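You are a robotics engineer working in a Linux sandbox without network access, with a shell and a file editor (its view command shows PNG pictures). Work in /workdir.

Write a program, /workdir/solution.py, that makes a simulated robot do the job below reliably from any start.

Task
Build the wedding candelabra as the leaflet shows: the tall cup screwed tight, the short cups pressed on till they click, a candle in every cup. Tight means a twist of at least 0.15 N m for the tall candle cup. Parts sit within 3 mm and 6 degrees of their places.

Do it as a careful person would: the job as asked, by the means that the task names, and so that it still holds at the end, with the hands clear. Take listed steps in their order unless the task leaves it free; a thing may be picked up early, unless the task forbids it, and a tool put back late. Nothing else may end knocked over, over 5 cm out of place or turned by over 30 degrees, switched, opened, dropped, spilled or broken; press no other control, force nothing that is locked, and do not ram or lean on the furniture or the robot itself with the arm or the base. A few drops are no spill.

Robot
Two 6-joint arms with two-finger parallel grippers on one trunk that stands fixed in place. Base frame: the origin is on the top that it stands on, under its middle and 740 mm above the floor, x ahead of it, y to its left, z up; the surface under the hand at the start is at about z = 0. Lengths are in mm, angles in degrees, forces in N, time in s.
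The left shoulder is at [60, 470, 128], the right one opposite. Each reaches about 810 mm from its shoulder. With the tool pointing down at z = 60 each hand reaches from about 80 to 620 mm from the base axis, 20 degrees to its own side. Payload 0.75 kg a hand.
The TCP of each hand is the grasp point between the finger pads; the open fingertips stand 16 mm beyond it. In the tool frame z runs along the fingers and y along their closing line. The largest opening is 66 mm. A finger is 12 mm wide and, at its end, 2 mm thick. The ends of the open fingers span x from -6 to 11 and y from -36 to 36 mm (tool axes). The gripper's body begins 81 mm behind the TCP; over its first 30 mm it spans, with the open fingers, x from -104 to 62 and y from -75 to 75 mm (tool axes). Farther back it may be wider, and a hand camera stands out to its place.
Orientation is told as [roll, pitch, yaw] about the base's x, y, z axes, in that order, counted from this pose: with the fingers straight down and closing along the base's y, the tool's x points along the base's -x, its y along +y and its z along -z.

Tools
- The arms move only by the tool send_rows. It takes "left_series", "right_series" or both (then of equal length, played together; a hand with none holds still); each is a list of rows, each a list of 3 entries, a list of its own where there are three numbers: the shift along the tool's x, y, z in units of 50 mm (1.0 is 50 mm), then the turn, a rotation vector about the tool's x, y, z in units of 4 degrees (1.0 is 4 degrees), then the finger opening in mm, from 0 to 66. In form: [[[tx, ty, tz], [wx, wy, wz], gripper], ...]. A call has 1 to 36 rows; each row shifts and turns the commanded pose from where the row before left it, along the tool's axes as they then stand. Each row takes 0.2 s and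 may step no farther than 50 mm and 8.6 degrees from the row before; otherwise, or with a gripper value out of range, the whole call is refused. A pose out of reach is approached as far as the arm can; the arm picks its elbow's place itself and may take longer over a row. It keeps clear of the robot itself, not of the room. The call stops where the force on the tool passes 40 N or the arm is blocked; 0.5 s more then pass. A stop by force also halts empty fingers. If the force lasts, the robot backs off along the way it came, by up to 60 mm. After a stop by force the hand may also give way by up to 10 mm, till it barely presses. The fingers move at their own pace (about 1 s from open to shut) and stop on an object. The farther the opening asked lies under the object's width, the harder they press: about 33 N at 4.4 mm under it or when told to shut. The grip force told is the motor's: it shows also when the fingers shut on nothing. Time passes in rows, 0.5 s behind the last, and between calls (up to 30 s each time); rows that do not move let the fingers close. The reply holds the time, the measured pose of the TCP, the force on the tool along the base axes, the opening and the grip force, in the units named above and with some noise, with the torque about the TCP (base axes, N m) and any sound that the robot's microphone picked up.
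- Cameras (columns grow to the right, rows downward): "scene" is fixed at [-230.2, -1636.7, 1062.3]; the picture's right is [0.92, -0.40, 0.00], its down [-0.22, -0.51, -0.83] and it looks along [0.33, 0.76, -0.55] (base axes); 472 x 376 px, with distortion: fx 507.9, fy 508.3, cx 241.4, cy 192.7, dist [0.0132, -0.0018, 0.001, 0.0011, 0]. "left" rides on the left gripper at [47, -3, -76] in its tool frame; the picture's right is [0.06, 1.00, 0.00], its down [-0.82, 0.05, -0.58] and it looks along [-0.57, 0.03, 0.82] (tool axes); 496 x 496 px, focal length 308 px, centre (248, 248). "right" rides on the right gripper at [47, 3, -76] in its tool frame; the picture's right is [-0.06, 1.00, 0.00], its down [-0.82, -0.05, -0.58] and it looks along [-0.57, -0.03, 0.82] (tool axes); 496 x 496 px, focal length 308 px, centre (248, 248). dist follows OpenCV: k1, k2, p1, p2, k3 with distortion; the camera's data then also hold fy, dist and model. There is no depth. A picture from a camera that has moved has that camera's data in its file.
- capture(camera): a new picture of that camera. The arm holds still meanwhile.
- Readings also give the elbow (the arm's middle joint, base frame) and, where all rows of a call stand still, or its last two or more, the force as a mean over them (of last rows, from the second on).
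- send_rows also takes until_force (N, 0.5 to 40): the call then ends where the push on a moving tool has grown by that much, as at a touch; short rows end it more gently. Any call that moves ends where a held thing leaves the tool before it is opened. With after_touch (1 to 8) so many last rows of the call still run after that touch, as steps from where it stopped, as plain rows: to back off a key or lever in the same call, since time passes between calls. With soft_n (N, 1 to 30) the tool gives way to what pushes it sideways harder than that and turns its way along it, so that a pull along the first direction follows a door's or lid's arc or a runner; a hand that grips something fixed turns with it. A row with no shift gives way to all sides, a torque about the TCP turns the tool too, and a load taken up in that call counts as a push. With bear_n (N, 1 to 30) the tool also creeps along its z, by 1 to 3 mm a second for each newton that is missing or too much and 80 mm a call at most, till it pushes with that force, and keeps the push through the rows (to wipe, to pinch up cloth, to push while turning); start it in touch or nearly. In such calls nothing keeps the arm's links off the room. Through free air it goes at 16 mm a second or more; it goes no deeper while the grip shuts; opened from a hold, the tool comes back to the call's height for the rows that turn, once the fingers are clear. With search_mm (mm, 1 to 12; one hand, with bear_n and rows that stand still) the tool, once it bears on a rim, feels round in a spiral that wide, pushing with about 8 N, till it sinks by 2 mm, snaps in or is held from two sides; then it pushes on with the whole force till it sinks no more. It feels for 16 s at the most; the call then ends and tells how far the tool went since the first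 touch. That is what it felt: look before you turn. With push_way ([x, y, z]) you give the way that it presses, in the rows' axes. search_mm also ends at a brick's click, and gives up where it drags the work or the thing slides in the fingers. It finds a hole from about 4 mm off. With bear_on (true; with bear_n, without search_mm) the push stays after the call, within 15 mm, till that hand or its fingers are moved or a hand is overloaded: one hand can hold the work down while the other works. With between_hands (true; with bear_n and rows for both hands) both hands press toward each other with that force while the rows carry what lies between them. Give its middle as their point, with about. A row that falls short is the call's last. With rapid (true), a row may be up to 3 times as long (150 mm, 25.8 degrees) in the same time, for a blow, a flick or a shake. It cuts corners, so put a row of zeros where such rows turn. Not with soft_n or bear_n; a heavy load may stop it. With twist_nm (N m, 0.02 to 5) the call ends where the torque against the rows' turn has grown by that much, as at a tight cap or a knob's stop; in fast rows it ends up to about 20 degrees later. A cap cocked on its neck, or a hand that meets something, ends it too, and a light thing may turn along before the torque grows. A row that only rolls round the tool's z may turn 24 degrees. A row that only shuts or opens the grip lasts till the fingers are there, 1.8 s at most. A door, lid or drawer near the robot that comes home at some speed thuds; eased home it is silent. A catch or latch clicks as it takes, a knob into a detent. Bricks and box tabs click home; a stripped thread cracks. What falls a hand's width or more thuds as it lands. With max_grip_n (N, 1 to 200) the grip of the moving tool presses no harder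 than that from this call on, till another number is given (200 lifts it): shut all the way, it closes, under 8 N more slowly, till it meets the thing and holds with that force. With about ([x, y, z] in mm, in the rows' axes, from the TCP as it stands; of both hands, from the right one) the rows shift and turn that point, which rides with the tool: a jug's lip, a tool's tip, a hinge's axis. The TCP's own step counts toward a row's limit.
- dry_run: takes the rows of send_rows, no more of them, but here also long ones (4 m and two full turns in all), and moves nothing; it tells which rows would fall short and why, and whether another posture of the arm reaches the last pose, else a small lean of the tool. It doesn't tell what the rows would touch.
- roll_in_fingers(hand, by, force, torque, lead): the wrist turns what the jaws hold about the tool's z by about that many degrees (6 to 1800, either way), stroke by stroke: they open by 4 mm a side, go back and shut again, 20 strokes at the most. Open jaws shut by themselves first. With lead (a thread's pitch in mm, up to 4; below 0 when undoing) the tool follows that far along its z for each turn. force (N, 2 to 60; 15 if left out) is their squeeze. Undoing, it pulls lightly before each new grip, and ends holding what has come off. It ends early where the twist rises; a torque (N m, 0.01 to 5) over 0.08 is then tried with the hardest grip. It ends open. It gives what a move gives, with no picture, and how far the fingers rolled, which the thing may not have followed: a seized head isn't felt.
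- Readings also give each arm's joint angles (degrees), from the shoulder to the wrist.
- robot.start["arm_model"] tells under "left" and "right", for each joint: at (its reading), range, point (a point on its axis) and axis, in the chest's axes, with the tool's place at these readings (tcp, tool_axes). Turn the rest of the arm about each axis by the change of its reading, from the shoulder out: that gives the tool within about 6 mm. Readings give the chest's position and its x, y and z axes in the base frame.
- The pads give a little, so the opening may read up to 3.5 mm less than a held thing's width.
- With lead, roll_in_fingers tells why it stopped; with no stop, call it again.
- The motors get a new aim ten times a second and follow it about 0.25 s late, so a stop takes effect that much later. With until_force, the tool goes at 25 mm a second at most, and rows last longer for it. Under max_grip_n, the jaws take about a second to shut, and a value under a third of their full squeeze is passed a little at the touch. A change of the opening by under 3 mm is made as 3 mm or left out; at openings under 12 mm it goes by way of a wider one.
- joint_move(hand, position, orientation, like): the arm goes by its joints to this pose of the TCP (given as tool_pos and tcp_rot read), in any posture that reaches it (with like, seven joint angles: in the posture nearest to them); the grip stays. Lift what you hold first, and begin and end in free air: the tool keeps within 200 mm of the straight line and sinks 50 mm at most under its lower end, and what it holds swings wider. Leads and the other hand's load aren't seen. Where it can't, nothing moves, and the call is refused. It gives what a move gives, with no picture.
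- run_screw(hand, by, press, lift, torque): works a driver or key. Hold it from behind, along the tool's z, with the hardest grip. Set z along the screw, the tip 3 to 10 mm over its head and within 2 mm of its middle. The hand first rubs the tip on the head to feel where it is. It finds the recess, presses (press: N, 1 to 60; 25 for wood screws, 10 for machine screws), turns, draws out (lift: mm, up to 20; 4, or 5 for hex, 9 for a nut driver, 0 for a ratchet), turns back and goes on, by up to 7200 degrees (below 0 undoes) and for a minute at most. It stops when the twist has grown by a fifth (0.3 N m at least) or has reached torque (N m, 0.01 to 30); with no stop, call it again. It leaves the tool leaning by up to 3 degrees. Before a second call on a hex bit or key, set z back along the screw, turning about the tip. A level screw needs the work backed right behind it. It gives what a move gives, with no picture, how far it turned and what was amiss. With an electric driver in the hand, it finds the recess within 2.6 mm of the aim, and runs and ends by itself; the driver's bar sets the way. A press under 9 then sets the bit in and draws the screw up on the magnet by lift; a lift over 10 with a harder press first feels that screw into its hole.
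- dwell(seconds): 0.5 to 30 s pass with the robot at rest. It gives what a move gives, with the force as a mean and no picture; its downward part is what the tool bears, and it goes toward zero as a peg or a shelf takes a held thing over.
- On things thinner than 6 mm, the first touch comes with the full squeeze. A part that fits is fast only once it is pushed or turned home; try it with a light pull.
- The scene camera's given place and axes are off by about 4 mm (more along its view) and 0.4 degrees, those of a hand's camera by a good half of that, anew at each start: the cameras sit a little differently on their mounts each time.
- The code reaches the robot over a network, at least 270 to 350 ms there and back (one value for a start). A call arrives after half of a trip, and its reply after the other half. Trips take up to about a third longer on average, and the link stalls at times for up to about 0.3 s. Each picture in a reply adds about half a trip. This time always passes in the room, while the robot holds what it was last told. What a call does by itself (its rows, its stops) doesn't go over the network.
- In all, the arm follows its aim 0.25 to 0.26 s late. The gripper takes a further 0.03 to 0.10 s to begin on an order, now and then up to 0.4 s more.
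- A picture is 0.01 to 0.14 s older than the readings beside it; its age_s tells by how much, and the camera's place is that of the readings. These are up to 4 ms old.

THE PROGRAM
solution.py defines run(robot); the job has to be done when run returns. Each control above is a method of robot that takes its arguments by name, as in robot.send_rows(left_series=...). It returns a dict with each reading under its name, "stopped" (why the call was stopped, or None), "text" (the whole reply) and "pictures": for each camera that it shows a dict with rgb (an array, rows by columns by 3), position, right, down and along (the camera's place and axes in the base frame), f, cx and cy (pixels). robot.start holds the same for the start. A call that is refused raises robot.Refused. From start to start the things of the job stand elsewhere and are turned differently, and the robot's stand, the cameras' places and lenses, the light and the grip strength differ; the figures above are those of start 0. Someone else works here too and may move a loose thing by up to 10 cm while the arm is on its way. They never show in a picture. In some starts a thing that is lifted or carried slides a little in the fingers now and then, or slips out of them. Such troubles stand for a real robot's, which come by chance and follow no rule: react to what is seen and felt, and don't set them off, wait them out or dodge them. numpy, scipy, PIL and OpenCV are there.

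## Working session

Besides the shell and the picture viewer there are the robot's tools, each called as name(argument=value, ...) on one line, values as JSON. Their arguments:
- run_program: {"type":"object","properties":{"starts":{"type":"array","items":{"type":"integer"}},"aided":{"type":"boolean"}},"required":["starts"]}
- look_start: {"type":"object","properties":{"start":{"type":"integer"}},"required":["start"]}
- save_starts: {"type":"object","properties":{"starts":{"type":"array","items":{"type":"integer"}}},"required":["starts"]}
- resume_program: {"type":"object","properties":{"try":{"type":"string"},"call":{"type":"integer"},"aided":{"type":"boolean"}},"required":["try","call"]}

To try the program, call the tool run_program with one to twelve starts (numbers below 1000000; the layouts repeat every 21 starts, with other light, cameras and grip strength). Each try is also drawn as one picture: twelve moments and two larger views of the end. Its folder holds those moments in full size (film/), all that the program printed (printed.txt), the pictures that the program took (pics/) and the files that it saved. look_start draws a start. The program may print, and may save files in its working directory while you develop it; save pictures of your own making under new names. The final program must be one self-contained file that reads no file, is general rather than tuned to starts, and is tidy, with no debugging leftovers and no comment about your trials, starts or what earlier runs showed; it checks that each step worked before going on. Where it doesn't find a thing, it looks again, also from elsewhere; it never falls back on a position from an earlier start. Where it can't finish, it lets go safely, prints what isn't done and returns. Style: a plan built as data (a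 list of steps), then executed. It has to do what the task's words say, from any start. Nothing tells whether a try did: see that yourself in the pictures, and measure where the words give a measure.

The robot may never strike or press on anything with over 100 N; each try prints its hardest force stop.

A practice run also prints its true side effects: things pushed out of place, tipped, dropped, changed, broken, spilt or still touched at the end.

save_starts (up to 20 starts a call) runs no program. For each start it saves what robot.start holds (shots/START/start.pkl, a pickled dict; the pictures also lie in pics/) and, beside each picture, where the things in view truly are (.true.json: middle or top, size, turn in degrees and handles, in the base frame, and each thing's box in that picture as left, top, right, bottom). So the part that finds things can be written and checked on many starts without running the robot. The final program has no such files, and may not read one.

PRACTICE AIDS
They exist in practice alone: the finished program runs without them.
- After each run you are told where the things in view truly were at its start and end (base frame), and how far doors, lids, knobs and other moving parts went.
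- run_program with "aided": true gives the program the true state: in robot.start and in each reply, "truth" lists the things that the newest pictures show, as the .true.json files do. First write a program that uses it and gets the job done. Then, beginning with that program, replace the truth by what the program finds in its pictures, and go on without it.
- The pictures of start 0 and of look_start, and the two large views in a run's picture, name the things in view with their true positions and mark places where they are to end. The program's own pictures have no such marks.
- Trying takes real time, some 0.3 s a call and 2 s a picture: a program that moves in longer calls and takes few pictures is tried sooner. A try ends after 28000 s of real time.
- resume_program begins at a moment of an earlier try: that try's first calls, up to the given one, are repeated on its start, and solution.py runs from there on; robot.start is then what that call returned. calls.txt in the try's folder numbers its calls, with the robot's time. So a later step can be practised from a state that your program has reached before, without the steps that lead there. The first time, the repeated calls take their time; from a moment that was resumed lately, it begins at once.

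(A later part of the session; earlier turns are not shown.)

View /workdir/view/end050.png

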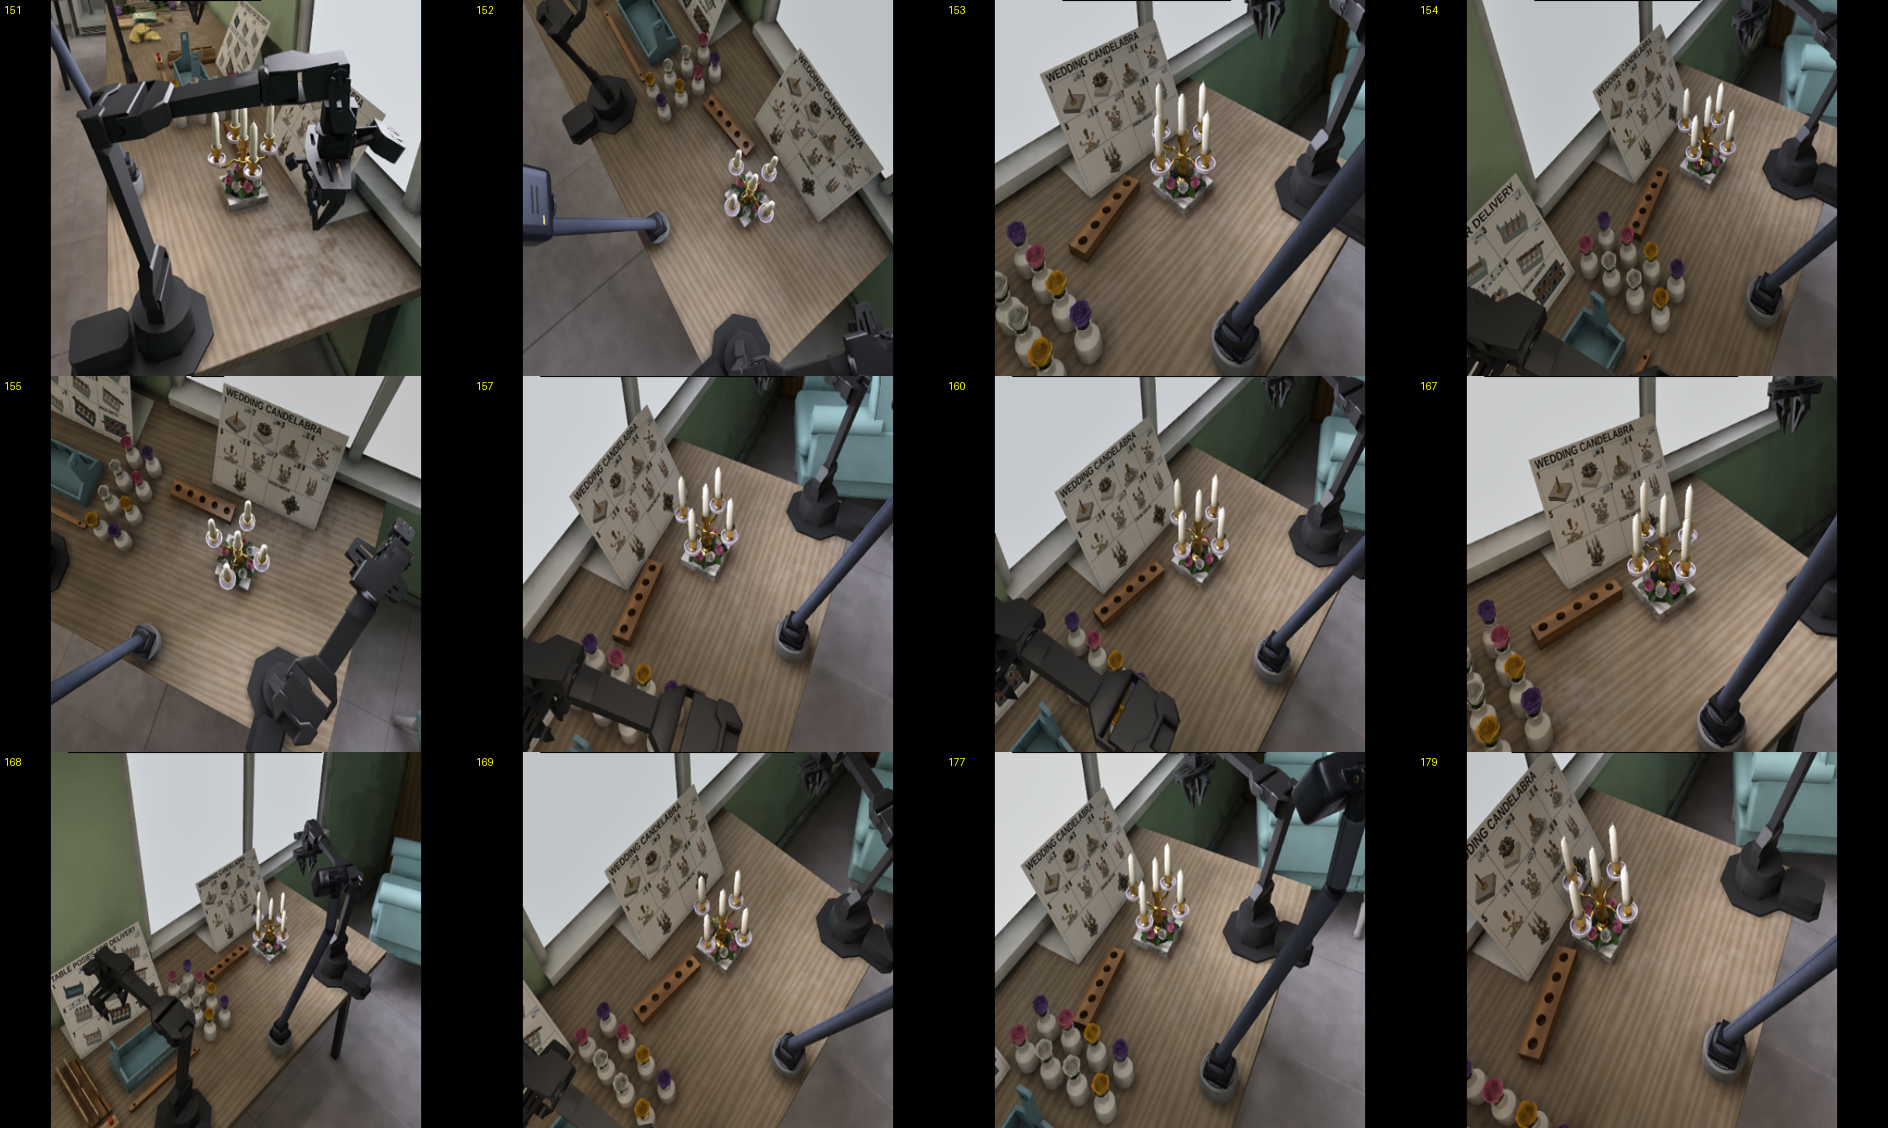

